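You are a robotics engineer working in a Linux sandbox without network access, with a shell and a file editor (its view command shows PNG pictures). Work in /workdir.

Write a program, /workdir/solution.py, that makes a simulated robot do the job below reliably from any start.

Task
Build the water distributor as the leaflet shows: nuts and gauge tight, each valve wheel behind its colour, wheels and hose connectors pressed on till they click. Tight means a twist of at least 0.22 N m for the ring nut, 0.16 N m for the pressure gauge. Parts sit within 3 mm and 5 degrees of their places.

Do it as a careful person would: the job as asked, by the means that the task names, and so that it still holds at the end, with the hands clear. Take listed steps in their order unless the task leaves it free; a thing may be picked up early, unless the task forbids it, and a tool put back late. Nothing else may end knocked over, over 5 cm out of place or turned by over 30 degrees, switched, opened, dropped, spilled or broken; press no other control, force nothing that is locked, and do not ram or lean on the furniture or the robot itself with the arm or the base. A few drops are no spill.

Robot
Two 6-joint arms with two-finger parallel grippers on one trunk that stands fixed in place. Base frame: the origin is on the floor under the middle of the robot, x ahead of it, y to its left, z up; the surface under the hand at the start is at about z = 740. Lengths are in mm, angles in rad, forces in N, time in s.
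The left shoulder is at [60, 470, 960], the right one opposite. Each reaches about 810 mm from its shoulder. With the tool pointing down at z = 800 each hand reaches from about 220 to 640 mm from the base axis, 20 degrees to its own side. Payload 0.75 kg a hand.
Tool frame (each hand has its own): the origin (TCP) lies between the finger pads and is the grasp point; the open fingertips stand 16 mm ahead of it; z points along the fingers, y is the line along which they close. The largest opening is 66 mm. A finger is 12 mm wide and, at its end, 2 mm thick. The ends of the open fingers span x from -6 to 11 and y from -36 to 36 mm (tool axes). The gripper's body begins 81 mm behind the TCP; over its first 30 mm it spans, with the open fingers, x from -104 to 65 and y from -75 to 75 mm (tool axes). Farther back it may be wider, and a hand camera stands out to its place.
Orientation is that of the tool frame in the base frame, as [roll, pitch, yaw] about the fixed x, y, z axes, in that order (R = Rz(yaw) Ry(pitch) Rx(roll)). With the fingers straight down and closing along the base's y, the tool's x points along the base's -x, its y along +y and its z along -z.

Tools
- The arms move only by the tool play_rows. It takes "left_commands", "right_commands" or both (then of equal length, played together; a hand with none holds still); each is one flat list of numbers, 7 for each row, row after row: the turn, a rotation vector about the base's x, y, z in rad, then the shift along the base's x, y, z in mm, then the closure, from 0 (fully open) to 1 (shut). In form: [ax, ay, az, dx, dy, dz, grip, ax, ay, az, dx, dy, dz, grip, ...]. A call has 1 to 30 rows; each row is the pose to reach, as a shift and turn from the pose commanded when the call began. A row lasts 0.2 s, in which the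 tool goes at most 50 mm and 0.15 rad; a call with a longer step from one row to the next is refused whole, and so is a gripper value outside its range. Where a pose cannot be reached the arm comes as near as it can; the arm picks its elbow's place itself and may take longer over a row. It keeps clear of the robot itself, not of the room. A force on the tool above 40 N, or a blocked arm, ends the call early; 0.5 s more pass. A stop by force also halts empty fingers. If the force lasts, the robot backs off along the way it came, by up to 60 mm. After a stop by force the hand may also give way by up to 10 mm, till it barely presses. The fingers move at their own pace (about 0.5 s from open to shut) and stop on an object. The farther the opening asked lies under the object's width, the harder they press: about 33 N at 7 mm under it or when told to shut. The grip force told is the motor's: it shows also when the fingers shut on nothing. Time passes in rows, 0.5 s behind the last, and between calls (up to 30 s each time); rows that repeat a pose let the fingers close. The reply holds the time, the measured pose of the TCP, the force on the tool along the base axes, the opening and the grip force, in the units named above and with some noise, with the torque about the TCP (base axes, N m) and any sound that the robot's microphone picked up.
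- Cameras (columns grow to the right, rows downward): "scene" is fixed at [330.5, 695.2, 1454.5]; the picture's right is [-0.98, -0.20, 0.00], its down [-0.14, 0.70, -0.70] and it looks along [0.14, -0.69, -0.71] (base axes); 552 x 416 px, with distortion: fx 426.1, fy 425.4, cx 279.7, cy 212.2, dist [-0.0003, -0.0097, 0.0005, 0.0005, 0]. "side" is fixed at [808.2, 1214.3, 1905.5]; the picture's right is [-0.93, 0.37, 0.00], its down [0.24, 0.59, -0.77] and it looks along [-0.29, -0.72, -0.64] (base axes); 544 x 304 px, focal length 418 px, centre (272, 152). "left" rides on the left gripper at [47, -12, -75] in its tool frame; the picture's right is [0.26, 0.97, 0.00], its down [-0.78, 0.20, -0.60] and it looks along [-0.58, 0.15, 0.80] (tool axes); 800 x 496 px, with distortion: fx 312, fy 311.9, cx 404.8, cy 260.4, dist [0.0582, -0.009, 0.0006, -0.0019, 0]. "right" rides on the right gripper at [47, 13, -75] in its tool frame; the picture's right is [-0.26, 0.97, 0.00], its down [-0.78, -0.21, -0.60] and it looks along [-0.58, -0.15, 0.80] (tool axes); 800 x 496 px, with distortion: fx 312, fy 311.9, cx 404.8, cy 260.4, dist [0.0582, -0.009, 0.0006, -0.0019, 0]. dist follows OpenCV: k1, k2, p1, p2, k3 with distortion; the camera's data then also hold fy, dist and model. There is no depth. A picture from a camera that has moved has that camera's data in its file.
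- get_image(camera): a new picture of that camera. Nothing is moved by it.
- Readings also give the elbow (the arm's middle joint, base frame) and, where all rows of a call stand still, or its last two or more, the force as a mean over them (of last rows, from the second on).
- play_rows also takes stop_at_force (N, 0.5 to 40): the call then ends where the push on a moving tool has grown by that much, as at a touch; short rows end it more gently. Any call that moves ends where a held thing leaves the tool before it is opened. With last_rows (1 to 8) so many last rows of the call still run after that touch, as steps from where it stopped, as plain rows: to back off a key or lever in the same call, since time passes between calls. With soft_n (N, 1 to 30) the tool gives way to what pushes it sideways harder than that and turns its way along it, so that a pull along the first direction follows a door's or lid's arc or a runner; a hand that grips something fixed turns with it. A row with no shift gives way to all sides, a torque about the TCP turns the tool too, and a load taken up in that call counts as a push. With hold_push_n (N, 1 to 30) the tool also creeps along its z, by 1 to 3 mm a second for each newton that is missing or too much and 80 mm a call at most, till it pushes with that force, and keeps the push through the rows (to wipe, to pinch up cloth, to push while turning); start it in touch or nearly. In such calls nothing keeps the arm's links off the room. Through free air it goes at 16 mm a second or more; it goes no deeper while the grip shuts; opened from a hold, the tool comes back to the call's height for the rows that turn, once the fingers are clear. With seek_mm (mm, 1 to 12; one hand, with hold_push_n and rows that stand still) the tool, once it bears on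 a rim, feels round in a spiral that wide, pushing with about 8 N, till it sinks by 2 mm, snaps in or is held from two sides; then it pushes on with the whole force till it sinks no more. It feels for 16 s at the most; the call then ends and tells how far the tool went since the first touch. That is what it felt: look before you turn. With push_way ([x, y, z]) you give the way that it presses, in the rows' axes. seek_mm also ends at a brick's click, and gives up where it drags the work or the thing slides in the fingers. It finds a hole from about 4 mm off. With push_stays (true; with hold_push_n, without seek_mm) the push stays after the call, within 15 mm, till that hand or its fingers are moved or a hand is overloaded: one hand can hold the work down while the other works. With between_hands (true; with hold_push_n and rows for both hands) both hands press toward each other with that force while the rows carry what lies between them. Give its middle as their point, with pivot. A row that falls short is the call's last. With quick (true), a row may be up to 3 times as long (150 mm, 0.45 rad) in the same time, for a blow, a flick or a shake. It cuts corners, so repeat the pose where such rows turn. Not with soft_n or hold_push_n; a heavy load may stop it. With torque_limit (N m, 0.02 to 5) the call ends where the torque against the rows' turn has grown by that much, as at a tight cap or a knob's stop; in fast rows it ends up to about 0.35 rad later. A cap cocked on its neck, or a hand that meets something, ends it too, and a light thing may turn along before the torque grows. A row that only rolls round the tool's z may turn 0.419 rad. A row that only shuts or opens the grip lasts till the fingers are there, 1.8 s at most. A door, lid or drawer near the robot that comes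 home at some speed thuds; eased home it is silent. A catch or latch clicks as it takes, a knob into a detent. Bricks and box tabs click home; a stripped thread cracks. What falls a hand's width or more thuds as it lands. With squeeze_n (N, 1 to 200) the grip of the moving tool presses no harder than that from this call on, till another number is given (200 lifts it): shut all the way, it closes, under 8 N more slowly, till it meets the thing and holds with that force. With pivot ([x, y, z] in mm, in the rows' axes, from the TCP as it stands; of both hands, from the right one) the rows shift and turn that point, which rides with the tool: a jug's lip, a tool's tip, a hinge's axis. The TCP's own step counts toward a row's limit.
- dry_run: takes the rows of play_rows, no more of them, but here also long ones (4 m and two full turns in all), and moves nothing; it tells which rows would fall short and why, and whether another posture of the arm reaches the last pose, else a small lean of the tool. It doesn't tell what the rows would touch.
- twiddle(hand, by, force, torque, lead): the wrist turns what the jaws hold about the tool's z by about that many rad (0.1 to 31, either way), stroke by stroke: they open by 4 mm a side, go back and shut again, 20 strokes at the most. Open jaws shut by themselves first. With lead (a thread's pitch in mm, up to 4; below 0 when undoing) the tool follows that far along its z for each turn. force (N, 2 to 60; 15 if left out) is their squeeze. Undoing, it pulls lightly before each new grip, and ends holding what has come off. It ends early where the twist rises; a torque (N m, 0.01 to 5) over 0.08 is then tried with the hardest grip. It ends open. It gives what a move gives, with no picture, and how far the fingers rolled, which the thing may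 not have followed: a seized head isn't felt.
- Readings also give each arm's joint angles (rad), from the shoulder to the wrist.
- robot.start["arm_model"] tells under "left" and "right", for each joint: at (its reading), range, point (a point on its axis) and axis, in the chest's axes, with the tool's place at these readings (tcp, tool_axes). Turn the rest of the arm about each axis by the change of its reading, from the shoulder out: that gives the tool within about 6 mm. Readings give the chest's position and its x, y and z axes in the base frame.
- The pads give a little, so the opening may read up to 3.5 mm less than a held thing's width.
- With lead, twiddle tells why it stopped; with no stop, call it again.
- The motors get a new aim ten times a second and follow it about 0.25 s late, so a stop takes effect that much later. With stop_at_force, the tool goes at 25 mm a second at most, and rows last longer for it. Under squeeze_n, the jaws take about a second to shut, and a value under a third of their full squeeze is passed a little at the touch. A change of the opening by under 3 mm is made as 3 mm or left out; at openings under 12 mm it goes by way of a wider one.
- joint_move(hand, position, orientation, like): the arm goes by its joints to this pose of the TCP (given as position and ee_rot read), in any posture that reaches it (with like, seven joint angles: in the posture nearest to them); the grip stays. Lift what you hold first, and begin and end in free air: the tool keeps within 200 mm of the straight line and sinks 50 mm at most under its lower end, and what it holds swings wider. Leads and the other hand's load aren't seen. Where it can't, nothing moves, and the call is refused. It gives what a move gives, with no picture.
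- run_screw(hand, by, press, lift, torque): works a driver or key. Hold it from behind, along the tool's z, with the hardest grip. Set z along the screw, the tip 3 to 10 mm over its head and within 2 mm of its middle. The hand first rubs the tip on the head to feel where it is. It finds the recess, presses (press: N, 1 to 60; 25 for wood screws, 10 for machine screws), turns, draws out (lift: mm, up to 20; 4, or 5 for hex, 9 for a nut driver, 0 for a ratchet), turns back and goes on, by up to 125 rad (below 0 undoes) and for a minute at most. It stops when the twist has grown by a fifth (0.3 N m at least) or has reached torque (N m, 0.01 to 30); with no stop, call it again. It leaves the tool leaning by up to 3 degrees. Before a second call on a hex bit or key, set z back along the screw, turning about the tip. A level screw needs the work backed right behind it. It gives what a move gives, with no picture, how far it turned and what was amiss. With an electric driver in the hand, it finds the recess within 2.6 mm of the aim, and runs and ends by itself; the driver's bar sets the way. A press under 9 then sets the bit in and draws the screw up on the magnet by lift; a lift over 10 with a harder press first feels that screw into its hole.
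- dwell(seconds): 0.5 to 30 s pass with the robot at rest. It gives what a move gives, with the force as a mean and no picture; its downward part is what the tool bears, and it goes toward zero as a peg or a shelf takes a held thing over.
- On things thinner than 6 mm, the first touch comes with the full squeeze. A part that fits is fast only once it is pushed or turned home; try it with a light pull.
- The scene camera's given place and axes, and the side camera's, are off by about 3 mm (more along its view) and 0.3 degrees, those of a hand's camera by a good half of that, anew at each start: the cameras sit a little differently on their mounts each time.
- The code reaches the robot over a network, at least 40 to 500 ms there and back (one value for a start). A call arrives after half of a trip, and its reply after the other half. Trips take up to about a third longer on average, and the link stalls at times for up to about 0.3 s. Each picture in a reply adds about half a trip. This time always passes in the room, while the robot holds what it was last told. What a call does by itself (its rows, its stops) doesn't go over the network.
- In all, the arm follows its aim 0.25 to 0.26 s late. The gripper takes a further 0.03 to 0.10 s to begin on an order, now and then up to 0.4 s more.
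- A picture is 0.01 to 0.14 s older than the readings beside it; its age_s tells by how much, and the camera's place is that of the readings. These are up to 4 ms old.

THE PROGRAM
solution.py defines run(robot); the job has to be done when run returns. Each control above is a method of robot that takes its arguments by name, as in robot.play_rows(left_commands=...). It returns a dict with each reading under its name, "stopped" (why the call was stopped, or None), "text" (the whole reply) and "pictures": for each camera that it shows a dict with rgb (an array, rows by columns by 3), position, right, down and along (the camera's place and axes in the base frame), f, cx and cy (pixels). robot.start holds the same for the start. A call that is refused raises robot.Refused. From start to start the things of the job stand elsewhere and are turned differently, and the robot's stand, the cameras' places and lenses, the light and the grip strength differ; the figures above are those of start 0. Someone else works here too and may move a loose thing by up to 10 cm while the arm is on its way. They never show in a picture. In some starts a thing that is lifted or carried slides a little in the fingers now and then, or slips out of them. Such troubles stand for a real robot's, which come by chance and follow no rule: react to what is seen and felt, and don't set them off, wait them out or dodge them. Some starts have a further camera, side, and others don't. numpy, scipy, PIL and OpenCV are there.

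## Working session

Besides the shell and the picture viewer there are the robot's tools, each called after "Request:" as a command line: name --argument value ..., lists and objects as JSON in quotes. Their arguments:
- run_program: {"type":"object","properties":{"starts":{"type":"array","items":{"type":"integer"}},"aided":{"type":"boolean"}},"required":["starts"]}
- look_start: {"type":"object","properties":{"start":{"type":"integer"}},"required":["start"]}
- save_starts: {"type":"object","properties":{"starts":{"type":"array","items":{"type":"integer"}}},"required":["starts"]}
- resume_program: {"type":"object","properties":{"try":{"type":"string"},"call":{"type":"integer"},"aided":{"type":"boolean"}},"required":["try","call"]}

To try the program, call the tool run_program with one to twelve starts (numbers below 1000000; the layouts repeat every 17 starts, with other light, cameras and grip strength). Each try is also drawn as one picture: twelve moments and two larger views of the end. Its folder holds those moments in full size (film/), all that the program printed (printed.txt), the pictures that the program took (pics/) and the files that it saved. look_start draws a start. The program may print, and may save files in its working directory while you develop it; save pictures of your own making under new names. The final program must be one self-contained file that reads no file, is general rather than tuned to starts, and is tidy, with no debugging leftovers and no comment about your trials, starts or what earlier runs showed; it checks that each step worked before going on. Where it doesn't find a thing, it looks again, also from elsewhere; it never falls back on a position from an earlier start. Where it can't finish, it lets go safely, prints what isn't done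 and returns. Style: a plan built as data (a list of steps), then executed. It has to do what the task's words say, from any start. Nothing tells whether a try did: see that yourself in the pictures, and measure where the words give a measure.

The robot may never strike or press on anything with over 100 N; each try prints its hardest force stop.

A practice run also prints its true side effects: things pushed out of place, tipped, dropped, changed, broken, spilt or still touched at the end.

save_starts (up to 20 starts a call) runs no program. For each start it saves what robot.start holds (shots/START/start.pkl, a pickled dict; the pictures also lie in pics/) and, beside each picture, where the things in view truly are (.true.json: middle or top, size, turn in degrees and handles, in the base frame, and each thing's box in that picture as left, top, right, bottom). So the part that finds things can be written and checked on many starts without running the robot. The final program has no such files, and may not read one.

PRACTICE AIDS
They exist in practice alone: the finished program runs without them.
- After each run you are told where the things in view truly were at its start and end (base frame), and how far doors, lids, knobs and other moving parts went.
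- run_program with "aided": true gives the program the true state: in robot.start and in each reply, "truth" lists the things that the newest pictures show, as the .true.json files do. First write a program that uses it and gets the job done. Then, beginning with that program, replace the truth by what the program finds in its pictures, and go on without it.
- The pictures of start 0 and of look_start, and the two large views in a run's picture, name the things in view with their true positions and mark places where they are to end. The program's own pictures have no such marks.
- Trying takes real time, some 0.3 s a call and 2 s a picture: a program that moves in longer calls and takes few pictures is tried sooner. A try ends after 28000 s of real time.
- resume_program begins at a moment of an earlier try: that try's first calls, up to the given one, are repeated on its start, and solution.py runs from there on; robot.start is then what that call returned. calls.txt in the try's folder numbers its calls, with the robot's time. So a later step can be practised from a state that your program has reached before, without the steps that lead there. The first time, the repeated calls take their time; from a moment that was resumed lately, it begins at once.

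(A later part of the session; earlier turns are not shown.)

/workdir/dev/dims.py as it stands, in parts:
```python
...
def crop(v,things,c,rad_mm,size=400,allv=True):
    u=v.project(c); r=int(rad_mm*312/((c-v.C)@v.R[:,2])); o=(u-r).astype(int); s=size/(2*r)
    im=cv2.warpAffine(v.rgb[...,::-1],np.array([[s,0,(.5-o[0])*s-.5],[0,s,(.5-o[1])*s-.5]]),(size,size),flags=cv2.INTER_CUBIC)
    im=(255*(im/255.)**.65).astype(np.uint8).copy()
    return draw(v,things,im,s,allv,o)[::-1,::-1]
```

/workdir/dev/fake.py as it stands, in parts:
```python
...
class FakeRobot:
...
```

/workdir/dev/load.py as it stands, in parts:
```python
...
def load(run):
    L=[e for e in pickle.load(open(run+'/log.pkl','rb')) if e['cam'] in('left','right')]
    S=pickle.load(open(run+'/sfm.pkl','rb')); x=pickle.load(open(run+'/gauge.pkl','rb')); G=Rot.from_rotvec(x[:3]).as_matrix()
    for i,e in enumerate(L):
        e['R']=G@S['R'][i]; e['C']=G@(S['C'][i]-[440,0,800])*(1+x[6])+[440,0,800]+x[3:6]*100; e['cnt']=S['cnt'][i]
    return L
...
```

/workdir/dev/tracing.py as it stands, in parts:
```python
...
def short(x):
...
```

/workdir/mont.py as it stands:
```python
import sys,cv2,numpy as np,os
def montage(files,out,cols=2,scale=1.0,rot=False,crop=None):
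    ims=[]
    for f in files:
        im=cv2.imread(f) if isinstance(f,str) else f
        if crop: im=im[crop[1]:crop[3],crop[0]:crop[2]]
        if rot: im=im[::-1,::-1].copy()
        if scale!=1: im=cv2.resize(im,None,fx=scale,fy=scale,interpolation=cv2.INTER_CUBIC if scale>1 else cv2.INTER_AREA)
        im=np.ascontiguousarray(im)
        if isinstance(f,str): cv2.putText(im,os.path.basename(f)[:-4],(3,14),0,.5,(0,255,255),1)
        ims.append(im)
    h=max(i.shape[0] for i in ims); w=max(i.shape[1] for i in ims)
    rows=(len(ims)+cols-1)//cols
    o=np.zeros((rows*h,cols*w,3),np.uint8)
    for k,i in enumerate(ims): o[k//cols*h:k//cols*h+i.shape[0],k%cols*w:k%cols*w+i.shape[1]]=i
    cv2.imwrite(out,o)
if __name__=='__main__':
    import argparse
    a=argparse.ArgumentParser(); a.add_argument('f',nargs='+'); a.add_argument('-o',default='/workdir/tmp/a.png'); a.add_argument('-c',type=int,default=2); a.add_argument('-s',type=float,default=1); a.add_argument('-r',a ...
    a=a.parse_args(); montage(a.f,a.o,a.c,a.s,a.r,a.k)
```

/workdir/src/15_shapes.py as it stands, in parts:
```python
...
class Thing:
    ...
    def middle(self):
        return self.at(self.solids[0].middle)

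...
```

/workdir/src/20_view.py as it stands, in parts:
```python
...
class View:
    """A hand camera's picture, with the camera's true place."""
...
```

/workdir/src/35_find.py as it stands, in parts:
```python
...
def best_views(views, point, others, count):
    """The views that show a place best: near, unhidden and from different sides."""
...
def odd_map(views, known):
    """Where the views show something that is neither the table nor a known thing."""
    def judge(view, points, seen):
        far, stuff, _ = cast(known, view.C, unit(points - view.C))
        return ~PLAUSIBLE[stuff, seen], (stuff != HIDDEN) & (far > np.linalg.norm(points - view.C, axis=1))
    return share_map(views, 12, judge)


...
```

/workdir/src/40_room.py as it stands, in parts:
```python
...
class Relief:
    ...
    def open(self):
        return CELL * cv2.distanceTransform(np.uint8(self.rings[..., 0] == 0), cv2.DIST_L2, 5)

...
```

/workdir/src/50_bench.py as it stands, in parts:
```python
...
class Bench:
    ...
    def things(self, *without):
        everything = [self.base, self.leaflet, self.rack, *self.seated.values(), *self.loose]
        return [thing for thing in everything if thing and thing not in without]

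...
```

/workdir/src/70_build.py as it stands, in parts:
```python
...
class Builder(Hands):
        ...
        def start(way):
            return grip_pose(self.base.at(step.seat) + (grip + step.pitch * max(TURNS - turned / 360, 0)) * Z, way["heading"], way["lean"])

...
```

```bash
cd /workdir && cat src/45_route.py src/50_bench.py
```

```text
# ---------------------------------------------------------------- ways to grip and to pass a part on

PAD = np.array([2.6, 0.0, 9.0])
TIP = box((-3, 8), (0,), (16,))
LEANS = np.arange(-60.0, 61, 4)
HEADINGS = np.arange(0.0, 360, 15)
HOVER = 50.0
GAP = 14.0
HOP = 2.5
NO_WAY = 60.0
GRIPS = {"insert": (27, 13), "nut": (10.5, 35), "gauge": (21, 41), "connector": (19, 31),
         **{f"{name} wheel": (10.5, 33) for name in COLOURS}}
STANCE = np.dtype([("arm", int), ("point", float, 3), ("heading", float), ("lean", float), ("slant", float),
                   ("sweep", float), ("rest", int), ("cost", float), ("total", float)])


def grip_point(part):
    return part.at(GRIPS[part.kind][0] * Z)


def grip_pose(point, heading, lean):
    """The tool's pose with its pads at a point, or just so much higher that its tips clear the table."""
    R = tool(heading, lean)
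    p = point - R @ PAD
    p[..., 2] = np.maximum(p[..., 2], TABLE + 2 - (R[..., 2, :] @ TIP.T).min(-1))
    return p, R


def stances(arms, point, width, relief, headings=HEADINGS):
    """For each arm, heading and lean: what it costs to have the fingers around a point."""
    found = np.zeros((len(arms), len(headings), len(LEANS)), STANCE)
    found["point"], found["heading"], found["lean"], found["cost"] = point, headings[:, None], LEANS, np.inf
    found["slant"], found["rest"] = LEANS, -1
    p, R = grip_pose(point, headings[:, None], LEANS)
    for k, arm in enumerate(arms):
        strain = np.maximum(arm.strain(p, R), arm.strain(p + HOVER * Z, R))
        ok = strain < 0.93
        room = relief.clearance(p[ok], R[ok], hand_points(width, width + GAP))
        found["arm"][k] = k
        found["cost"][k][ok] = np.where(room > 3, 2 * strain[ok] ** 2 + (7 / np.maximum(room, 3)) ** 2, np.inf)
    found["cost"] += (LEANS / 55) ** 2
    return found


def usable(found):
    found = found[np.isfinite(found["cost"])]
    found["total"] = found["cost"]
    return found


def grasps(arms, part, relief):
    """The ways to take a part where it rests. Their slant is the tool's lean against the part's own axis."""
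    tilt, foot = angle(part.axis, Z), np.degrees(np.arctan2(-part.axis[1], -part.axis[0]))
    lying = 20 < tilt < 160
    found = stances(arms, grip_point(part), GRIPS[part.kind][1], relief, foot + np.array([0, 180]) if lying else HEADINGS)
    found["slant"] -= np.array([[tilt], [-tilt]]) if lying else 180 * round(tilt / 180)
    return usable(found)


def rests(arms, kind, spots, tilt, relief, first=0):
    """The ways to set a part down at these spots, or to take it from there. Those that share a resting pose share a number."""
    found = [np.zeros(0, STANCE)]
    for number, spot in enumerate(spots):
        ways = stances(arms, np.r_[spot[:2], grip_point(resting(kind, spot, tilt))[2]], GRIPS[kind][1], relief)
        ways["cost"] += 10 / max(relief.open_at(spot) - 20, 1)
        for sign in (1, -1) if tilt else (1,):
            ways["slant"] = LEANS - sign * tilt
            ways["rest"] = first + 360 * number + (HEADINGS[:, None] + 90 - 90 * sign) % 360 * bool(tilt)
            found.append(usable(ways))
    return np.concatenate(found)


def strokes(arms, point, width, relief):
    """The ways to turn a part clockwise, each with the sweep that suits it."""
    found = stances(arms, point, width, relief, np.arange(360.0, 0, -5))
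    single = found["cost"].copy()
    total = single.copy()
    found["cost"] = np.inf
    for n in range(1, 29):
        total += np.roll(single, -n, 1)
        cost = total / (n + 1) + 160 / (5 * n)
        better = (cost < found["cost"]) & (n >= 6)
        found["cost"][better], found["sweep"][better] = cost[better], 5 * n
    return usable(found)


def onward(places, arm, slant):
    """What each place costs from here on, for a part that this arm holds at this slant. The table takes it a little askew."""
    off = np.abs((places["slant"] - slant + 180) % 360 - 180)
    fits = off <= np.where(places["rest"] < 0, 2.6, 8.6)
    return np.where((places["arm"] == arm) & (fits | (places["rest"] >= 0)), places["total"] + off ** 2 / 32 + NO_WAY * ~fits, np.inf)


def worth(ways, places):
    """What each way to take a part costs, with the best of the places that it leads to."""
    keys, index = np.unique(np.c_[ways["arm"], ways["slant"]], axis=0, return_inverse=True)
    return ways["cost"] + np.array([onward(places, *key).min(initial=np.inf) for key in keys])[index.ravel()]


def relays(ends, stops):
    """The ends and the stops on the table, each with the cost of the best way from there to an end."""
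    stops["total"] = np.inf
    for _ in range(3):
        best = np.full(stops["rest"].max(initial=0) + 1, np.inf)
        np.minimum.at(best, stops["rest"], worth(stops, np.r_[ends, stops]))
        stops["total"] = stops["cost"] + HOP + best[stops["rest"]]
    return np.r_[ends, stops]
# ---------------------------------------------------------------- looking and travelling

PARK = (270, 420, 960, 0, 0)
SURVEY = [(240, 260, 930, -10, 15), (490, 200, 950, -30, 35), (470, 160, 960, -50, 35), (480, 410, 910, -100, -20),
          (460, 430, 950, -110, -10), (480, 330, 960, -60, -10), (490, 20, 940, -90, 30), (390, 60, 980, -140, -25),
          (360, 220, 960, -80, -35), (340, 210, 960, -120, -40), (290, 290, 1000, -100, -35), (440, -20, 980, -10, 30),
          (430, 60, 920, 40, -15), (440, 260, 960, 10, -25), (490, 380, 890, 90, -40)]
STOCK = {"insert": 4, "nut": 4, "gauge": 1, "connector": 4, **{f"{name} wheel": 1 for name in COLOURS}}


def station(arm, x, y, z, heading, lean):
    """A pose that is given for the left arm, mirrored for the right one."""
    side = np.sign(arm.shoulder[1])
    return np.array([x, side * y, z]), tool(side * heading, lean)


class Bench:
    """The two arms and what is known of the table."""

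    def __init__(self, robot):
        state = dict(robot.start)
        self.arms = [Arm(robot, side, state) for side in ("left", "right")]
        self.base, self.leaflet, self.rack = None, None, None
        self.loose, self.seated = [], {}
        self.top = np.zeros(GRID.shape[:2], np.uint8)
        self.free = self.top > 0
        self.surveys = 0

    def things(self, *without):
        everything = [self.base, self.leaflet, self.rack, *self.seated.values(), *self.loose]
        return [thing for thing in everything if thing and thing not in without]

    def look(self, arm):
        return View(arm, arm.call("get_image", camera=arm.side)["pictures"][arm.side])

    def travel(self, arm, p, R, alone=True):
        """Go through free air by the joints, no higher than the things on the way call for."""
        for other in self.arms:
            if alone and other is not arm:
                self.park(other)
        arm.parked = False
        relief = Relief(self.things(arm.hold and arm.hold.part))
        points = np.vstack([hand_points(round(arm.width))] + ([arm.hold.points()] if arm.hold else []))
        start, goal, here = arm.motors(), arm.angles(p, R), arm.pose()[0]
        ways = []
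        for lift in np.arange(0, 0.5, 0.04)[:, None] * [0, -1, 0, 0, 0, 0]:
            way = arm.arc(start + lift, goal + lift, goal) if lift.any() else arm.arc(goal)
            places, axes = (np.array(part) for part in zip(arm.pose(), *way))
            aside = np.minimum(*(np.linalg.norm((places - end)[:, :2], axis=1) for end in (here, p)))
            room = relief.clearance(places - np.minimum(aside / 3, 12)[:, None] * Z, axes, points)
            ways.append(((room - np.minimum(min(room[0], room[-1]) - 3 + aside / 3, 12)).min(), way))
            if ways[-1][0] >= 0:
                break
        lack, way = max(ways, key=lambda w: w[0])
        if lack < -7:
            raise Trouble("there is no free way for the hand")
        arm.hang()
        reply = arm.follow(way, rest=2)
        if norm(arm.pose()[0] - p) > 20:
            raise Trouble(f"the hand did not arrive ({reply['stopped']})")

    def park(self, arm):
        if not arm.parked:
            self.travel(arm, *station(arm, *PARK), alone=False)
            arm.parked = True

    def survey(self):
        """Pictures of the whole table with both hands, from other places each time."""
        shift = self.surveys and np.r_[20 * np.cos(2.4 * self.surveys) - 10, 45 * np.sin(2.4 * self.surveys), 0, 0, 0]
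        self.surveys += 1
        views = []
        for arm, order in zip(self.arms, (1, -1)):
            arm.fingers(OPENING)
            for place in SURVEY[::order]:
                pose = station(arm, *np.add(place, shift))
                if arm.strain(*pose) < 1:
                    self.travel(arm, *pose)
                    views.append(self.look(arm))
        return views

    def set_up(self):
        """Calibrate the arms on the scene, find the things, and take the table as the level."""
        views = []
        for _ in range(3):
            views = views[-15:] + self.survey()
            points = calibrate(self.arms, views)
            if points is None:
                continue
            for arm in self.arms:
                arm.tint = table_tint([view for view in views if view.arm is arm])
            self.leaflet = find_leaflet(points)
            self.base = self.leaflet and find_distributor(views, [self.leaflet])
            if self.base:
                break
        else:
            raise Trouble("the distributor and the leaflet were not found")
        parts = find_parts(views, self.things(), rise=3)[0]
        self.level(np.array([self.base.p] + [part.p for part in parts if part.axis[2] > 0.99 and part.notes["edges"] > 0.8]), views)
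        self.take_stock(views)

    def level(self, feet, views):
        """Tilt and shift the frame so that these points, and the things that stand there, are level at the table's height."""
        middle, weight = feet.mean(0), np.ones(len(feet))
        A = np.c_[feet[:, :2] - middle[:2], weight]
        for _ in range(5):
            slope = np.linalg.solve(A.T * weight @ A + np.diag([2e3, 2e3, 0]), A.T * weight @ feet[:, 2])
            weight = 1 / (1 + ((A @ slope - feet[:, 2]) / 0.7) ** 2)
        tilt = align([-slope[0], -slope[1], 1], Z)
        shift = np.r_[middle[:2], TABLE] - tilt @ np.r_[middle[:2], slope[2]]
        for arm in self.arms:
            arm.stand = shift, tilt
        for view in views:
            view.locate()
        for thing in self.things():
            thing.p, thing.R = tilt @ thing.p + shift, tilt @ thing.R

    def move_base(self, p, R):
        """Note a new pose of the distributor, with all that sits on it."""
        spin, origin = R @ self.base.R.T, self.base.p
        for thing in [self.base, *self.seated.values()]:
            thing.p, thing.R = p + spin @ (thing.p - origin), spin @ thing.R

    def refit_base(self, views, shift=2.0):
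        """Follow small shifts of the distributor. Tells whether the views show it there."""
        R = align(self.base.axis, Z) @ self.base.R
        trial = Thing("distributor", np.r_[self.base.p[:2], TABLE], R, self.base.solids)
        edges = fit(trial, views, self.things(self.base), [shift, shift, 0.05, 0.01, 0.01, shift / 4], R, (3 * shift, 2.5))
        if edges > 0.6:
            self.move_base(trial.p, trial.R)
        return edges > 0.6

    def take_stock(self, views):
        """Find all things anew in the views of a survey."""
        self.loose, self.rack = [], None
        if not self.refit_base(views[::2]):
            base = find_distributor(views, [self.leaflet])
            if not base:
                raise Trouble("the distributor is not seen")
            self.move_base(base.p, base.R)
        self.rack = find_rack(views, self.things())
        found, self.free = find_parts(views, self.things())
        for part in sorted(found, key=lambda part: -part.notes["edges"]):
            known = sum(thing.kind == part.kind for thing in self.things())
            if part.notes["edges"] > (0.8 if known >= STOCK[part.kind] else 0.6):
                self.loose.append(part)
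        sure = [thing.p for thing in self.loose if thing.notes["edges"] > 0.8] + [self.base.at(x * X) for x in (-170, 170)]
        cells = np.round((np.array(sure) - GRID[0, 0])[:, 1::-1] / STEP).astype(np.int32)
        cv2.fillConvexPoly(self.top, cv2.convexHull(np.vstack([cells, np.argwhere(self.top)[:, ::-1].astype(np.int32)])), 1)

    def spots(self, relief, count=12):
        """Free places on the table that the arms reach well; first those that both reach."""
        points = GRID[self.free & (self.top > 0)]
        reach = np.sort([np.linalg.norm((points - arm.shoulder)[:, :2], axis=1) for arm in self.arms], 0)
        room = relief.open_at(points)
        rating = np.minimum(room, 60) - np.maximum(reach[1] - 560, 0) / 5
        rating[(room < 30) | (reach[0] > 630)] = -np.inf
        chosen = []
        while len(chosen) < count and np.isfinite(rating.max(initial=-np.inf)):
            chosen.append(points[rating.argmax()])
            rating[np.linalg.norm(points - chosen[-1], axis=1) < 45 + 6 * len(chosen)] = -np.inf
        return chosen
```

```bash
cd /workdir && cat src/60_hands.py src/70_build.py src/80_plan.py
```

```text
# ---------------------------------------------------------------- taking, carrying and setting down


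class Hold:
    """A part between the pads, which centre and square it: its place and axes in the tool's frame."""

    def __init__(self, arm, part):
        self.arm, self.part = arm, part
        self.note(*arm.pose())
        pinch = self.pinch * [1, 0, 1]
        self.R = align(self.R[:, 2], self.R[:, 2] * [1, 0, 1]) @ self.R
        self.p += pinch - self.pinch

    def note(self, p, R):
        self.p, self.R = R.T @ (self.part.p - p), R.T @ self.part.R

    def where(self):
        p, R = self.arm.pose()
        self.part.p, self.part.R = p + R @ self.p, R @ self.R
        return self.part.p

    @property
    def pinch(self):
        return self.p + GRIPS[self.part.kind][0] * self.R[:, 2]

    @property
    def slant(self):
        return float(np.degrees(np.arctan2(-self.R[0, 2], -self.R[2, 2])))

    @property
    def lost(self):
        return self.arm.width < GRIPS[self.part.kind][1] / 3

    def points(self):
        solid, around = self.part.solids[0], rad(np.arange(0, 360, 45))[:, None]
        return np.stack(np.broadcast_arrays(solid.r * np.cos(around), solid.r * np.sin(around), solid.z), -1).reshape(-1, 3) @ self.R.T + self.p

    def upright(self, origin, heading):
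        """The tool's pose that holds the part upright with its foot at a point."""
        R = tool(heading, self.slant)
        R = align(R @ self.R[:, 2], Z) @ R
        return origin - R @ self.p, R


class Hands(Bench):
    """Moves parts about."""

    def hover(self, way, alone=True):
        """Bring the open hand over the place of a grip, and look."""
        arm = self.arms[way["arm"]]
        p, R = grip_pose(way["point"], way["heading"], way["lean"])
        if arm.width < OPENING - 3:
            arm.fingers(OPENING)
        self.travel(arm, p + (HOVER - max(way["lean"], 0) / 4) * Z, R, alone)
        return arm, self.look(arm)

    def descend(self, arm, p, R, within=1.0):
        height = arm.pose()[0][2] - p[2]
        arm.follow([(p + share * height * Z, R) for share in (1, 0.9, 0.7, 0.45, 0.25, 0.12, 0.05, 0.02, 0)])
        if norm(arm.pose()[0] - p) < 7:
            arm.settle(p, R, within)
        if norm(arm.pose()[0] - p) > 4:
            raise Trouble("the hand met something on its way down")

    def rise(self, arm, height=HOVER - 5):
        p, R = arm.pose()
        arm.hang()
        arm.follow([(p + share * height * Z, R) for share in (0.05, 0.15, 0.35, 0.6, 0.85, 1)])

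    def pinch(self, arm, width):
        arm.fingers(0)
        if abs(arm.width - width) > 3:
            arm.fingers(width + GAP)
            raise Trouble("the fingers did not shut on what they should")

    def let_go(self, arm):
        """Take the load off the fingers, then open them."""
        arm.play([arm.pose()])
        arm.fingers(arm.width + GAP)
        arm.hang()
        arm.hold = None

    def pick(self, part, way):
        arm, view = self.hover(way)
        others, width = self.things(part), GRIPS[part.kind][1]
        if refit(part, [view], others, rise=0.1) < 0.55 or Patch([view], part.middle, 30, others).weigh(part)[1] < 0.6:
            raise Trouble(f"the {part.kind} is not where it was")
        heading = way["heading"]
        if abs(part.axis[2]) < 0.9:
            heading += (np.degrees(np.arctan2(part.axis[1], part.axis[0])) - heading + 90) % 180 - 90
        arm.fingers(width + GAP)
        self.descend(arm, *grip_pose(grip_point(part), heading, way["lean"]))
        self.pinch(arm, width)
        arm.hold = Hold(arm, part)
        self.rise(arm)
        return arm

    def measure(self, arm):
        """See how the part sits in the fingers now."""
        hold, view = arm.hold, self.look(arm)
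        hold.where()
        if hold.lost:
            raise Trouble(f"the {hold.part.kind} slipped out")
        edges = fit(hold.part, [view], self.things(hold.part), [2.5, 0.5, 2.5, 0.5, 6, 0.5], view.tool, (6, 3, 2))
        hold.note(view.p, view.tool)
        if edges < 0.5:
            raise Trouble(f"the {hold.part.kind} is not seen in the fingers")
        return view

    def carry(self, arm, places):
        """Take the held part to the best of these places. On the table it is set down; over a seat it stays in the hand."""
        hold = arm.hold
        for _ in range(3):
            slant = hold.slant
            cost = onward(places, self.arms.index(arm), slant)
            if not np.isfinite(cost.min(initial=np.inf)):
                raise Trouble(f"the {hold.part.kind} sits askew in the fingers")
            place = places[cost.argmin()]
            R = tool(place["heading"], slant if place["rest"] < 0 else place["lean"])
            self.travel(arm, place["point"] + (HOVER - 5) * Z - R @ hold.pinch, R)
            view = self.measure(arm)
            if abs(hold.slant - slant) < 5:
                break
        if place["rest"] >= 0:
            self.set_down(arm, place["point"], R)
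        elif not self.refit_base([view]):
            raise Trouble("the distributor is not where it was")
        return place

    def set_down(self, arm, point, R):
        hold, part = arm.hold, arm.hold.part
        lowest = (np.r_[hold.points(), TIP + Z] @ R[2]).min()
        self.descend(arm, np.r_[(point - R @ hold.pinch)[:2], TABLE + 0.3 - lowest], R, within=1.5)
        hold.where()
        self.let_go(arm)
        tilt = min(TILTS[part.kind], key=lambda tilt: abs(tilt - angle(part.axis, Z)))
        rest = resting(part.kind, np.r_[(part.middle if tilt else part.p)[:2], TABLE], tilt, np.degrees(np.arctan2(part.axis[1], part.axis[0])))
        part.p, part.R = rest.p, rest.R
        self.rise(arm)

    def choose(self, parts, places):
        """The cheapest part to take to these places: its cost, the part, and the grip."""
        best = np.inf, None, None
        for part in parts:
            ways = grasps(self.arms, part, Relief(self.things(part)))
            cost = worth(ways, places) if len(ways) else [np.inf]
            if min(cost) < best[0]:
                best = min(cost), part, ways[np.argmin(cost)]
        return best

    def fetch(self, kind, ends):
        """Bring a part of some kind over a seat, by way of the table where no one grip serves. Returns the arm and its stance."""
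        parts, relief = [part for part in self.loose if part.kind == kind], Relief(self.things())
        if not parts or not len(ends):
            raise Trouble(f"the seat of the {kind} is out of reach" if parts else f"no {kind} is seen")
        places, stops = ends, np.zeros(0, STANCE)
        cost, part, way = self.choose(parts, places)
        for hops, tilt in enumerate(TILTS[kind][:2], 1):
            if cost > ends["cost"].min() + 1 + hops * (HOP + 3):
                stops = np.r_[stops, rests(self.arms, kind, self.spots(relief), tilt, relief, stops["rest"].max(initial=0) + 1)]
                places = relays(ends, stops)
                cost, part, way = self.choose(parts, places)
        for _ in range(6):
            if cost > NO_WAY:
                break
            arm = self.pick(part, way)
            place = self.carry(arm, places)
            if place["rest"] < 0:
                return arm, place
            cost, part, way = self.choose([part], places)
        raise Trouble(f"no grip takes the {kind} to its seat")

    def put_away(self, arm, relief):
        """Set the held part down on a free place, as it is held."""
        kind = arm.hold.part.kind
        self.carry(arm, np.concatenate([rests(self.arms, kind, self.spots(relief), tilt, relief) for tilt in TILTS[kind][:2]]))
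# ---------------------------------------------------------------- putting parts on

TURNS = 3.0


@dataclass(frozen=True, eq=False)
class Step:
    """A part and its seat. It first meets the seat `lip` mm over home, and goes on if it is within `play` mm."""
    kind: str
    name: str
    seat: np.ndarray
    lip: float
    play: float
    clicks: bool = False
    pitch: float = 0.0
    twist: float = 0.0


class Builder(Hands):
    """Puts parts on the distributor."""

    def ways_at(self, step, height=None, width=None):
        """The ways to have a hand at a seat: strokes for a part that is screwed on."""
        seat, (grip, across) = self.base.at(step.seat), GRIPS[step.kind]
        relief = Relief(self.things(), seat)
        if step.pitch:
            return strokes(self.arms, seat + grip * Z, across, relief)
        return usable(stances(self.arms, seat + (height or grip) * Z, across if width is None else width, relief))

    def engage(self, arm, step, heading):
        """Dab the part at its seat till it goes on, each time where the seat is then likeliest to be."""
        hold, grid = arm.hold, np.stack(np.meshgrid(*[np.arange(-5, 5.01, 0.25)] * 2), -1)
        belief, bias = np.exp(-0.5 * dot(grid, grid) / 1.3 ** 2), np.zeros(2)
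        for dab in range(24):
            lip, aim = self.base.at(step.seat) + step.lip * Z, grid.reshape(-1, 2)[ndimage.gaussian_filter(belief, 4).argmax()]
            heights = (8, 8, 5, 1, -5.5) if dab % 6 else (18, 12, 9, 9, 7, 5, 1, -5.5)
            arm.play([hold.upright(lip + np.r_[aim - bias, z], heading) for z in heights])
            miss = hold.where() - lip
            if hold.lost:
                raise Trouble(f"the {step.kind} slipped out")
            if miss[2] < -2.8:
                return
            bias += 0.25 * (miss[:2] - aim)
            belief *= 1 - 0.9 / (1 + np.exp((np.linalg.norm(grid - miss[:2], axis=-1) - step.play) / 0.2))
            if dab % 6 == 5:
                arm.follow([hold.upright(lip + z * Z, heading) for z in (5, 14, 22, 25)], rest=2)
                self.refit_base([self.measure(arm)])
        raise Trouble(f"the {step.kind} does not go on")

    def push(self, arm, p, R):
        """Press down toward a pose, harder and harder, till something clicks or gives no more."""
        for force in (4, 9, 13, 17, 20, 23, 26, 29, 32):
            reply = arm.play([(p + max(arm.pose()[0][2] - p[2] - 3, -1) * Z, R)], force=-force * Z)
            if reply["stopped"] or arm.heard or arm.pose()[0][2] < p[2] - 4 or arm.read("ft_force")[2] > 32:
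                break

    def press_top(self, step, part):
        """Press a part home with the tips of the shut fingers."""
        top = part.solids[0].z.max()
        ways = self.ways_at(step, top + 7, 0)
        way = ways[ways["cost"].argmin()]
        arm, view = self.hover(way)
        self.refit_base([view])
        R = tool(way["heading"], way["lean"])
        p = self.base.at(step.seat) + top * Z - R @ [np.clip(2.5 + way["lean"], -3, 8), 0, 16]
        arm.fingers(0)
        self.descend(arm, p + (part.p[2] - self.base.at(step.seat)[2] + 4) * Z, R)
        arm.heard = ""
        self.push(arm, p, R)
        arm.play([arm.pose()])
        self.rise(arm)
        arm.fingers(OPENING)
        return arm

    def inspect(self, arm, step, part):
        """See that a part is on its seat. Returns how far it stands over home."""
        if arm.width < OPENING - 3:
            arm.fingers(OPENING)
        view = self.look(arm)
        self.refit_base([view])
        seat, others = self.base.at(step.seat), self.things(part)
        part.p, part.R = np.r_[seat[:2], np.clip(part.p[2], seat[2], seat[2] + step.lip)], np.eye(3)
        edges = fit(part, [view], others, [0.3, 0.3, 5, 0.01, 0.01, 0.01], reaches=(5, 2.5))
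        if edges < 0.5 or Patch([view], part.middle, 30, others).weigh(part)[1] < 0.6:
            raise Trouble(f"the {step.kind} is not on its seat")
        return part.p[2] - seat[2]

    def press(self, step, arm, way):
        """Press a part home: first in the grip that brought it, then from above."""
        part = self.seated[step]
        for _ in range(4):
            if arm and arm.hold:
                self.push(arm, *arm.hold.upright(self.base.at(step.seat), way["heading"]))
                arm.hold.where()
                self.let_go(arm)
                self.rise(arm)
            else:
                arm = self.press_top(step, part)
            part.notes["clicked"] = part.notes.get("clicked") or bool(arm.heard)
            proud = self.inspect(arm, step, part)
            if (part.notes["clicked"] and proud < 3) if step.clicks else proud < 1.2:
                return
        raise Trouble(f"the {step.kind} does not go home")

    def find_thread(self, arm, step, heading):
        """Let the held part sink to its thread, with small sweeps where it hangs on a shoulder."""
        start = self.base.at(step.seat) + TURNS * step.pitch * Z
        for k in range(10):
            sweep = 3 * min(k, 1) * turn(rad(heading + 70 * (k - 1)) * Z) @ X
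            arm.play([arm.hold.upright(start - Z + share * sweep, heading) for share in (1, 0, -1, 0)], force=-1.5 * Z)
            if arm.hold.where()[2] < start[2] + 2.5:
                return
        raise Trouble(f"the {step.kind} does not come down to its thread")

    def orbit(self, step, pose, degrees):
        """A pose that is turned clockwise round a seat."""
        axis, spin = self.base.at(step.seat), turn(-rad(degrees) * Z)
        return axis + spin @ (pose[0] - axis), spin @ pose[1]

    def stroke(self, arm, step, sweep, pace):
        """Turn the gripped part along its thread. Returns how far it went, and whether the twist ended the stroke."""
        p, R = arm.pose()
        angles = np.r_[pace / 3, np.arange(pace, sweep - pace / 3, pace), sweep]
        poses = [self.orbit(step, (p - step.pitch * a / 360 * Z, R), a) for a in angles]
        reply = arm.play(poses, force=-2 * Z, torque_limit=1.25 * step.twist)
        went = -np.degrees(turn_of(arm.pose()[1] @ R.T)[2])
        if reply["stopped"] and "torque" not in reply["stopped"]:
            raise Trouble(f"the turning was stopped ({reply['stopped']})")
        return went, bool(reply["stopped"])

    def screw(self, step, arm, way):
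        """Screw a part on stroke by stroke, the last ones slowly, till the twist has risen."""
        part, (grip, width) = self.seated[step], GRIPS[step.kind]
        ways = self.ways_at(step)
        best = ways[ways["cost"].argmin()]
        turned = part.notes.get("turned", 0.0)

        def start(way):
            return grip_pose(self.base.at(step.seat) + (grip + step.pitch * max(TURNS - turned / 360, 0)) * Z, way["heading"], way["lean"])

        if arm:
            self.find_thread(arm, step, way["heading"])
        while turned < 360 * (TURNS + 1.5):
            if not arm:
                way = best
                arm, view = self.hover(way)
                self.refit_base([view])
                arm.fingers(width + GAP)
                self.descend(arm, *start(way))
            if not arm.hold:
                self.pinch(arm, width)
            left = 360 * (TURNS - 0.25) - turned
            went, tight = self.stroke(arm, step, *((min(way["sweep"], left), 6.5) if left > 10 else (min(way["sweep"], 55), 2.2)))
            part.notes["turned"] = turned = turned + went
            self.let_go(arm)
            if tight and turned > 360 * (TURNS - 0.6):
                break
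            if way["cost"] > best["cost"] + 0.7:
                self.rise(arm)
                arm = None
            else:
                arm.follow([self.orbit(step, start(way), a) for a in [*np.arange(went - 3, 4, -7), 3, 1, 0]])
                arm.settle(*start(way), within=1.2)
        else:
            raise Trouble(f"the {step.kind} does not get tight")
        self.rise(arm)
        part.p = self.base.at(step.seat)
        if self.inspect(arm, step, part) > 2.5:
            raise Trouble(f"the {step.kind} stands too high")

    def put_on(self, step):
        arm = way = None
        if step not in self.seated:
            arm, way = self.fetch(step.kind, self.ways_at(step))
            self.engage(arm, step, way["heading"])
            arm.heard = ""
            self.loose.remove(arm.hold.part)
            self.seated[step] = arm.hold.part
        (self.screw if step.pitch else self.press)(step, arm, way)
        self.seated[step].done = True

    def clear_hands(self):
        """Leave what is on its seat, set down what is not, and lift the fingers clear."""
        for arm in self.arms:
            if arm.hold and arm.hold.lost:
                arm.hold = None
            if not arm.parked and (not arm.hold or arm.hold.part not in self.loose):
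                self.let_go(arm)
            if not arm.parked and arm.pose()[0][2] < TABLE + 110:
                self.rise(arm)
            if arm.hold:
                self.put_away(arm, Relief(self.things(arm.hold.part)))

    def recover(self):
        self.clear_hands()
        self.take_stock(self.survey())
# ---------------------------------------------------------------- the plan


def plan(tags):
    """The leaflet's steps, in its order."""
    return [
        *(Step("insert", f"insert {k + 1}", socket - 15 * Z, lip=15, play=0.9) for k, socket in enumerate(SOCKETS)),
        *(Step("nut", f"ring nut {k + 1}", socket - 10 * Z, lip=25.5, play=2.5, pitch=2.0, twist=0.22) for k, socket in enumerate(SOCKETS)),
        Step("gauge", "pressure gauge", STUD - 8 * Z, lip=8, play=1.0, pitch=1.5, twist=0.16),
        *(Step(f"{tag} wheel", f"{tag} wheel", socket + 16.5 * Z, lip=10.5, play=1.6, clicks=True) for tag, socket in zip(tags, SOCKETS)),
        *(Step("connector", f"hose connector {k + 1}", nipple - 21.5 * Z, lip=21.5, play=1.8, clicks=True) for k, nipple in enumerate(NIPPLES)),
    ]
```

```bash
cd /workdir && cat dev/tracing.py dev/fake.py dev/t2.py dev/mksetup.py dev/layouts.py; sed -n 1,25p dev/lib.py; cat dev/dims.py; ls runs/031_start14 runs/031_start14/pics | head -80
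```

```text
"""Logging, snapshots and resume for development runs."""
import sys; sys.path.insert(0,'/workdir/dev')
import lib
from lib import *
import traceback
OUT=None; CUR={}
def log(*a): print(*a,file=OUT)
def short(x):
    if isinstance(x,Arm): return x.side[0].upper()
    if isinstance(x,Step): return x.name
    if isinstance(x,Thing): return '%s%s t%.0f'%(x.kind,np.round(x.p,1),angle(x.axis,Z))
    if isinstance(x,np.void): return '<%s %s h%.0f l%.0f s%.0f sw%.0f r%d c%.1f/%.1f>'%('LR'[x['arm']],np.round(x['point']),x['heading'],x['lean'],x['slant'],x['sweep'],x['rest'],x['cost'],x['total'])
    if isinstance(x,np.ndarray): return str(np.round(x,1)) if x.shape==(3,) and x.dtype==float else '[%d]'%len(x)
    if isinstance(x,(tuple,list)): return '('+' '.join(short(y) for y in x[:4])+')'
    if isinstance(x,(float,np.floating)): return '%.2f'%x
    if isinstance(x,(int,str,bool,np.bool_,type(None))): return str(x)
    return type(x).__name__
def wrap(cls,name):
    old=getattr(cls,name)
    def f(s,*a,**k):
        d=CUR.get('d',0); log(' '*d+'> '+name,*[short(x) for x in a]); CUR['d']=d+1
        if name=='put_on': CUR['step']=a[0]; snap(s,a[0].name)
        try: r=old(s,*a,**k)
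        except Trouble as e: log(' '*d+'! '+name,e); raise
        finally: CUR['d']=d
        if r is not None and not isinstance(r,(View,Arm)): log(' '*d+'< '+name,short(r))
        if name=='measure': h=a[0].hold; log(' '*d+'  pinch',h.pinch,'slant %.1f'%h.slant,'y %.1f'%np.degrees(h.R[1,2]))
        if name=='take_stock': log('  stock',len(s.loose),' '.join(short(t) for t in s.things()))
        return r
    setattr(cls,name,f)
def snap(B,tag):
    rb=[a.robot for a in B.arms]; st=B.arms[0].state; pics=st.pop('pictures',None)
    for a in B.arms: a.robot=None
    with open('snaps.pkl','ab') as f: pickle.dump((st['clock'],tag,pickle.dumps(B),CUR.get('steps')and[s.name for s in CUR['steps']]),f)
    for a,r in zip(B.arms,rb): a.robot=r
    log('SNAP',tag,st['clock'],'cpu %.0f'%time.process_time())
def stream(path):
    with open(path,'rb') as f:
        while True:
            try: yield pickle.load(f)
            except EOFError: return
def restore(robot,run,clock=None):
    t=robot.start['clock'] if clock is None else clock
    S=min(stream('/workdir/runs/%s/snaps.pkl'%run),key=lambda s:abs(s[0]-t)); B=pickle.loads(S[2]); log('resume',run,S[1],S[0],t)
    for a in B.arms: a.robot=robot
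    if robot: B.arms[0].state.update(robot.start)
    return B
def install(robot):
    global OUT
    OUT=open('out.txt','w',buffering=1)
    if 'arm_model' in robot.start: pickle.dump(robot.start,open('start.pkl','wb'))
    for cls,names in ((Bench,'survey take_stock refit_base level'),(Hands,'pick measure carry set_down fetch put_away choose'),(Builder,'engage push press_top inspect find_thread stroke put_on recover')):
        for n in names.split(): wrap(cls,n)
    for n in 'bring_near drag shift_aside'.split():
        if hasattr(Builder,n): wrap(Builder,n)
    oldcall=Arm.call
    def call(a,name,**k):
        r=oldcall(a,name,**k); B=CUR.get('B'); st=CUR.get('step'); d=' '*CUR.get('d',0)
        if name=='get_image':
            pic={x:y for x,y in r['pictures'][a.side].items() if x!='rgb'}
            with open('views.pkl','ab') as f: pickle.dump(dict(cam=a.side,pic=pic,truth=r.get('truth'),read={x:y for x,y in a.state.items() if x not in('pictures','text','truth','arm_model')},
                cal=(a.offsets,a.mount,a.stand,a.tint),things=[(t.kind,t.p,t.R) for t in B.things()] if B else None,hold=a.hold and (a.hold.part.kind,a.hold.p,a.hold.R)),f)
            CUR['n']=CUR.get('n',0)+1; log(d+'. pic',CUR['n']-1,a.side,extra(r) if 'heard' in r['text'] else '')
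        else:
            p,R=a.pose(); w=p+R@(a.hold.p if a.hold else PAD)
            if st and B.base and norm((w-B.base.at(st.seat))[:2])<15: w='seat'+str(np.round(w-B.base.at(st.seat),1))
            else: w=np.round(w,1)
            n=len(k.get(a.side+'_commands',[]))//7
            log(d+'. %.0f %s%d'%(a.state['clock'],a.side[0].upper(),n),w,'h%.1f l%.1f'%(np.degrees(np.arctan2(-R[0,1],R[1,1])),np.degrees(np.arcsin(R[2,0]))*-1),'F',np.round(a.read('ft_force')),'T',a.read('ft_torque'),'w%.1f'%a.width,extra(r)[:160])
        return r
    Arm.call=call
    oldfit=lib.fit
    def fit_(th,views,*a,**k):
        p,ax=th.p.copy(),th.R.copy(); s=oldfit(th,views,*a,**k)
        if len(views)==1: log(' '*CUR.get('d',0)+'  fit',th.kind,'d',th.p-p,np.degrees(turn_of(th.R@ax.T)),'e%.2f'%s)
        return s
    lib.fit=fit_
    oldinit=Bench.__init__
    def init(s,robot): oldinit(s,robot); CUR['B']=s
    Bench.__init__=init
from lib import *
class FakeRobot:
    def __init__(s,start): s.start=start
def old_views(run):
    st=pickle.load(open(run+'/start.pkl','rb')); rb=FakeRobot(st); state=dict(st)
    arms=[Arm(rb,s,state) for s in('left','right')]; V=[]
    for e in pickle.load(open(run+'/log.pkl','rb')):
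        if e['cam'] in('left','right'):
            state.update(e['read']); V.append(View(arms[e['cam']=='right'],e['pic'])); V[-1].truth=e.get('truth'); V[-1].tag=e.get('tag')
    return arms,V
def stat_masks(arms,V):
    M={}
    for a in arms:
        g=np.array([cv2.cvtColor(v.rgb,cv2.COLOR_RGB2GRAY) for v in V if v.arm is a and v.width>60])
        M[a.side]=~cv2.dilate((np.percentile(g,85,axis=0)<60).astype(np.uint8),np.ones((9,9))).astype(bool)
    View.clear=lambda s,m=0:M[s.arm.side]
def cal_views(run):
    arms,V=old_views(run)
    for a,(o,m) in zip(arms,pickle.load(open(run+'/cal.pkl','rb'))): a.offsets,a.mount=o,m
    for v in V: v.locate()
    for a in arms: a.tint=table_tint([v for v in V if v.arm is a])
    return arms,V

PAL=np.array([(170,190,200),(0,120,220),(0,150,0),(0,0,0),(255,255,255),(0,0,255),(255,80,0),(0,255,255),(200,200,0),(150,150,255),(120,0,120),(60,60,60)],np.uint8)
def labels(v): return PAL[np.where(v.free[::2,::2],v.stuff,HIDDEN)][::-1,::-1]
sys.path.insert(0,'/workdir'); from mont import montage
import sys; sys.path.insert(0,'/workdir/dev')
from fake import *
ims=[]
for run in sys.argv[1:]:
    arms,V=cal_views(run); t=time.time(); L=find_leaflet(pickle.load(open(run+'/pts.pkl','rb'))); T=load_things(run); TT=pickle.load(open(run+'/truth.pkl','rb'))
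    D=find_distributor(V,[L]); t1=time.time(); K=find_rack(V,[D,L]); t2=time.time()
    print(run,D.p-T[0].p,np.degrees(turn_of(D.R@T[0].R.T)),D.notes['tags'][0],np.round(D.notes['t'],2).ravel(),K and K.p)
    P,free=find_parts(V,[D,L,K],3); print('  times %.1f %.1f %.1f'%(t1-t,t2-t1,time.time()-t2),len(P),len(TT)-1)
    for p in sorted(P,key=lambda p:p.kind):
        t=min(TT,key=lambda t:norm(t['centre'][:2]-p.middle[:2])); d=norm(t['centre'][:2]-p.middle[:2]); n=p.notes
        bad=(d>12 and p.kind!='connector') or (d<12 and (p.kind.split()[0] not in t['name'] or abs(t['tilt']-angle(p.axis,Z))>5)); alt=sorted([a[0] for a in n['alt']])[::-1]+[0]
        if bad or n['edges']<.78 or n['agree']<.78 or alt[1]>.97*alt[0]: print('  ',p.kind,p.middle,'tilt %.0f low %.1f'%(angle(p.axis,Z),p.lowest),'e %.2f g %.0f a %.2f n %d'%(n['edges'],n['gain'],n['agree'],n['n']),(t['name'],round(d),t['tilt']) if bad else '',[(a[1].kind[:3],round(angle(a[1].axis,Z)),round(a[0])) for a in n['alt']])
    o=odd_map(V,[D,L,K])[0]; im=cv2.cvtColor((o*255).astype(np.uint8),cv2.COLOR_GRAY2BGR); im[free,1]+=60; im=cv2.resize(im,None,fx=2,fy=2,interpolation=0)
    for p in P: cv2.circle(im,(int((p.middle[1]+660)/2+1),int((p.middle[0]-190)/2+1)),11,(0,0,255))
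    ims.append(im[::-1,::-1])
montage(ims[-4:],'/workdir/tmp/a.png',2)
import sys; sys.path.insert(0,'/workdir/dev')
import tracing
from tracing import *
from fake import old_views,FakeRobot
from collections import Counter
for s in range(17):
    run=glob.glob(f'/workdir/runs/031_start{s}')
    if run: B=pickle.loads(list(stream(run[0]+'/snaps.pkl'))[0][2])
    else:
        run=(glob.glob(f'/workdir/runs/030_start{s}')or glob.glob(f'/workdir/runs/029_start{s}'))[0]
        arms,V=old_views(run); B=Builder(arms[0].robot); B.arms=arms; B.survey=lambda:V; B.set_up(); del B.survey
        for a in arms: a.robot=None; a.state.pop('pictures',None)
    pickle.dump(B,open(f'/workdir/tmp/setup_{s}.pkl','wb'))
    c=Counter(p.kind for p in B.loose); up=[p.lowest-740 for p in B.loose if p.axis[2]>.9]
    print(s,len(B.loose),{k:c[k] for k in STOCK if c[k]!=STOCK[k]},'rack' if B.rack else None,'tilts',[(p.kind[:3],round(angle(p.axis,Z))) for p in B.loose if p.axis[2]<.9],'mine %.2f'%min(p.notes['edges'] for p in B.loose),'z %.1f %.1f'%(min(up),max(up)),'stand %.2f'%angle(B.arms[0].stand[1][:,2],Z),B.base.notes['tags'][0],'spots',len(B.spots(Relief(B.things()))))
import sys; sys.path.insert(0,'/workdir/dev')
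from lib import *
import json
def truth_of(s):
    T=[]
    for n in range(s,25,17):
      for f in glob.glob(f'/workdir/shots/{n}/pics/*.true.json'):
        d=json.load(open(f)); d=d if isinstance(d,list) else d.get('things',d)
        for t in d:
            if not any(t['name']==u['name'] and norm(np.array(t['centre'])-u['centre'])<5 for u in T): T.append(t)
    return T
if __name__=='__main__':
    ims=[]
    for s in range(17):
        im=np.full((270,480,3),255,np.uint8); k=.45
        P=lambda p:(int(240-p[1]*k),int(270-(p[0]-180)*k))
        for sy in(470,-470):
            for r in(594,680): cv2.circle(im,P((60,sy)),int(r*k),(210,210,210),1)
        for t in truth_of(s):
            c=np.array(t['centre']); n=t['name']
            if 'distrib' in n:
                R=turn(Z*rad(t['yaw'])); cv2.polylines(im,[np.array([P(c+R@[a,b,0]) for a,b in((-172,-61),(176,-61),(176,61),(-172,61))])],True,(0,120,0),1)
                for q in SOCKETS+[STUD]+NIPPLES: cv2.circle(im,P(c+R@q),3,(0,120,0),-1)
                cv2.rectangle(im,P(c+[-155,50,0]),P(c+[-115,220,0]),(100,170,220),1); cv2.line(im,P(c+[150,-220,0]),P(c+[150,220,0]),(0,0,0)); cv2.line(im,P(c+[-235,-420,0]),P(c+[-235,420,0]),(150,150,150))
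            else:
                col=(0,160,230) if 'insert' in n else (0,0,0) if 'nut' in n else (0,200,0) if 'conn' in n else (200,0,200) if 'gauge' in n else (255,0,0)
                cv2.circle(im,P(c),int(t['size'][1]/2*k+1),col,-1 if t['tilt']<5 else 1)
        cv2.putText(im,str(s),(5,20),0,.7,(0,0,0),2); cv2.rectangle(im,(0,0),(479,269),(0,0,0)); ims.append(im)
    sys.path.insert(0,'/workdir'); from mont import montage
    montage(ims,'/workdir/tmp/a.png',3)
import glob,sys,pickle,time,os
for _f in sorted(glob.glob('/workdir/src/*.py')):
    exec(compile(open(_f).read(),_f,'exec'))
np.set_printoptions(precision=2,suppress=True,linewidth=200)
def extra(r):
    return ' | '.join(l for l in r['text'].split('\n') if not l.startswith(('clock','left_','right_','chest','left joints','right joints')))
class Rig:
    def __init__(s,robot,cal=None,resume=None):
        sys.stdout=open('out.txt','w',buffering=1)
        if 'arm_model' not in robot.start:
            st=pickle.load(open(os.path.dirname(cal)+'/start.pkl','rb')); robot.start['arm_model']=st['arm_model']; print('no arm model',list(robot.start))
        s.robot=robot; s.state=dict(robot.start); s.arms=[Arm(robot,h,s.state) for h in('left','right')]; s.log=[]; s.truth=robot.start.get('truth')
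        pickle.dump(robot.start,open('start.pkl','wb'))
        if cal:
            C=pickle.load(open(cal,'rb')); pickle.dump(C,open('cal.pkl','wb'))
            for a,(o,m) in zip(s.arms,C): a.offsets,a.mount=o,m
        for a in s.arms: a.closure=1.0 if a.read('gripper_force')>3 else max(0,1-a.width/66)
        s.T=load_things(os.path.dirname(cal)) if cal else []; s.snaps={}
        if resume:
            s.snaps=pickle.load(open('/workdir/runs/%s/snaps.pkl'%resume,'rb')); t=s.state['clock']
            k=min(s.snaps,key=lambda k:abs(k-t)); print('resume at',t,k); aa,s.T=pickle.loads(s.snaps[k]); s.snaps={j:v for j,v in s.snaps.items() if j<=k}
            for a,d in zip(s.arms,aa): a.aim,a.closure,a.held=d
        old=Arm.call
        def call(a,name,**kw):
            r=old(a,name,**kw); s.snap(); return r
import sys; sys.path.insert(0,'/workdir/dev')
from fake import *
from mont import montage
def samp(im,uv): 
    sh=uv.shape[:-1]; u=uv.reshape(-1,2).astype(np.float32); n=len(u); pad=(-n)%1000
    o=cv2.remap(im,np.r_[u,np.zeros((pad,2),np.float32)].reshape(-1,1000,2),None,cv2.INTER_LINEAR)
    return o.reshape(n+pad,-1)[:n].reshape(*sh,-1)
def outline(v,th,things,gap=1.5,allv=False):
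    eye=(v.C-th.p)@th.R; E=[s.edges(eye,gap) for s in th.solids]
    P=np.vstack([e[0] for e in E])@th.R.T+th.p; T=np.vstack([e[1] for e in E])@th.R.T
    d=np.linalg.norm(P-v.C,axis=1); m=unit(np.cross(T,P-v.C))*.12
    far,st,ix=cast(things,v.C,unit(np.r_[P+m,P-m]-v.C)); far=far.reshape(2,-1); st=st.reshape(2,-1)
    ok=(far.min(0)>d-3.5)&((st[0]!=st[1])|allv)
    return P[ok],m[ok],st[:,ok]
def draw(v,things,im=None,s=1,allv=True,off=(0,0)):
    for th in things:
        P,m,st=outline(v,th,things,1.0,allv)
        for u in v.project(P):
            if u[0]>-5000: cv2.circle(im,tuple((((u-off+.5)*s-.5)*16).astype(int)),4,(255,0,255),-1,cv2.LINE_AA,4)
    return im
def truth_things(truth):
    T=[]
    for t in truth:
        R=turn(Z*rad(t['yaw'])); c=np.array(t['centre']); c[2]=740
        if 'distrib' in t['name']: T.append(Thing('distributor',c,R,distributor_shape([RED,BLUE,YELLOW,WHITE])))
        elif t['tilt']<3:
            k={'valve insert':'insert','ring nut':'nut','pressure gauge':'gauge','hose connector':'connector'}.get(t['name'],t['name'].replace(' valve',''))
            T.append(Thing(k,c,R))
    return T
def crop(v,things,c,rad_mm,size=400,allv=True):
    u=v.project(c); r=int(rad_mm*312/((c-v.C)@v.R[:,2])); o=(u-r).astype(int); s=size/(2*r)
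    im=cv2.warpAffine(v.rgb[...,::-1],np.array([[s,0,(.5-o[0])*s-.5],[0,s,(.5-o[1])*s-.5]]),(size,size),flags=cv2.INTER_CUBIC)
    im=(255*(im/255.)**.65).astype(np.uint8).copy()
    return draw(v,things,im,s,allv,o)[::-1,::-1]
runs/031_start14:
calls.txt
film
film.png
out.txt
pics
printed.txt
snaps.pkl
solution.py
start.pkl
views.pkl

runs/031_start14/pics:
000_left.json
000_left.png
000_right.json
000_right.png
000_scene.json
000_scene.png
000_side.json
000_side.png
005_left.json
005_left.png
007_left.json
007_left.png
010_left.json
010_left.png
012_left.json
012_left.png
015_left.json
015_left.png
017_left.json
017_left.png
020_left.json
020_left.png
022_left.json
022_left.png
025_left.json
025_left.png
027_left.json
027_left.png
030_left.json
030_left.png
033_left.json
033_left.png
035_left.json
035_left.png
038_left.json
038_left.png
040_left.json
040_left.png
046_right.json
046_right.png
049_right.json
049_right.png
052_right.json
052_right.png
054_right.json
054_right.png
057_right.json
057_right.png
059_right.json
059_right.png
062_right.json
062_right.png
064_right.json
064_right.png
067_right.json
067_right.png
069_right.json
069_right.png
072_right.json
072_right.png
074_right.json
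074_right.png
077_right.json
077_right.png
079_right.json
079_right.png
081_right.json
```

```bash
cd /workdir && cat >> dev/fake.py <<'E'

def stream_(path):
    with open(path,'rb') as f:
        while True:
            try: yield pickle.load(f)
            except EOFError: return
def run_views(run,which=None,cal=None):
    """Views of a traced run (by picture number), with the calibration of the time (or of the Builder given)."""
    run='/workdir/runs/'+run; st=pickle.load(open(run+'/start.pkl','rb')); state=dict(st)
    if 'arm_model' not in st: st['arm_model']=pickle.load(open('/workdir/runs/031_start1/start.pkl','rb'))['arm_model']
    arms=[Arm(FakeRobot(st),s,state) for s in('left','right')]; V=[]
    files=[f for f in sorted(glob.glob(run+'/pics/*.png'),key=lambda f:int(os.path.basename(f).split('_')[0])) if not os.path.basename(f).startswith('000')]
    E=list(stream_(run+'/views.pkl')); files=files[len(files)-len(E):]
    for i,(e,f) in enumerate(zip(E,files)):
        if which is not None and i not in which: continue
        k=int(e['cam']=='right'); a=arms[k]; state.update(e['read'])
        a.offsets,a.mount,a.stand,a.tint=e['cal'] if cal is None else (lambda b:(b.offsets,b.mount,b.stand,b.tint))(cal.arms[k])
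        v=View(a,dict(e['pic'],rgb=cv2.imread(f)[...,::-1].copy())); v.e=e; v.n=i; V.append(v)
    return arms,V
E
cat > tmp/x.py <<'E'
import sys; sys.path.insert(0,'/workdir/dev')
from dims import *
import tracing
B=pickle.load(open('tmp/setup_14.pkl','rb')); arms,V=run_views('031_start14',cal=B)
print([tracing.short(t) for t in B.things()])
known=[B.base,B.leaflet,B.rack]
o,c=odd_map(V,known); im=cv2.cvtColor((o*255).astype(np.uint8),cv2.COLOR_GRAY2BGR); im[c<2,2]=120; im=cv2.resize(im,None,fx=2,fy=2,interpolation=0)
for p in B.loose: cv2.circle(im,(int((p.middle[1]+660)/2+1),int((p.middle[0]-190)/2+1)),11,(0,0,255))
ims=[im[::-1,::-1]]
for pt in((287,305),(588,139),(277,63),(267,0)):
    pt=np.r_[pt,755.]
    for v in best_views(V,pt,known,2): ims.append(crop(v,B.loose,pt,60,345))
montage(ims[:1],'tmp/a.png',1); montage(ims[1:],'tmp/b.png',4)
E
python3 tmp/x.py
```

```text
['distributor[445.7 -37.8 740. ] t0', 'leaflet[721.3   7.7 872.7] t60', 'rack[321.6  82.6 740.2] t0', 'red wheel[549.7 202.7 739.9] t0', 'connector[ 567.5 -161.   740.3] t0', 'yellow wheel[592.1  82.8 740. ] t0', 'gauge[314.6 229.9 740.2] t0', 'nut[ 336.1 -152.7  740. ] t0', 'insert[284.2 307.8 740.3] t0', 'nut[ 329.9 -222.2  739.9] t0', 'blue wheel[420.2 207.  739.9] t0', 'white wheel[474.4 295.4 740. ] t0', 'nut[ 332.2 -277.3  739.9] t0', 'insert[586.3 144.1 740. ] t0', 'connector[ 516.  -390.1  740.1] t0', 'nut[284.7 -75.4 740. ] t0', 'connector[ 370.4 -349.9  756.8] t93', 'connector[ 397.  -257.   740.1] t0']
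```

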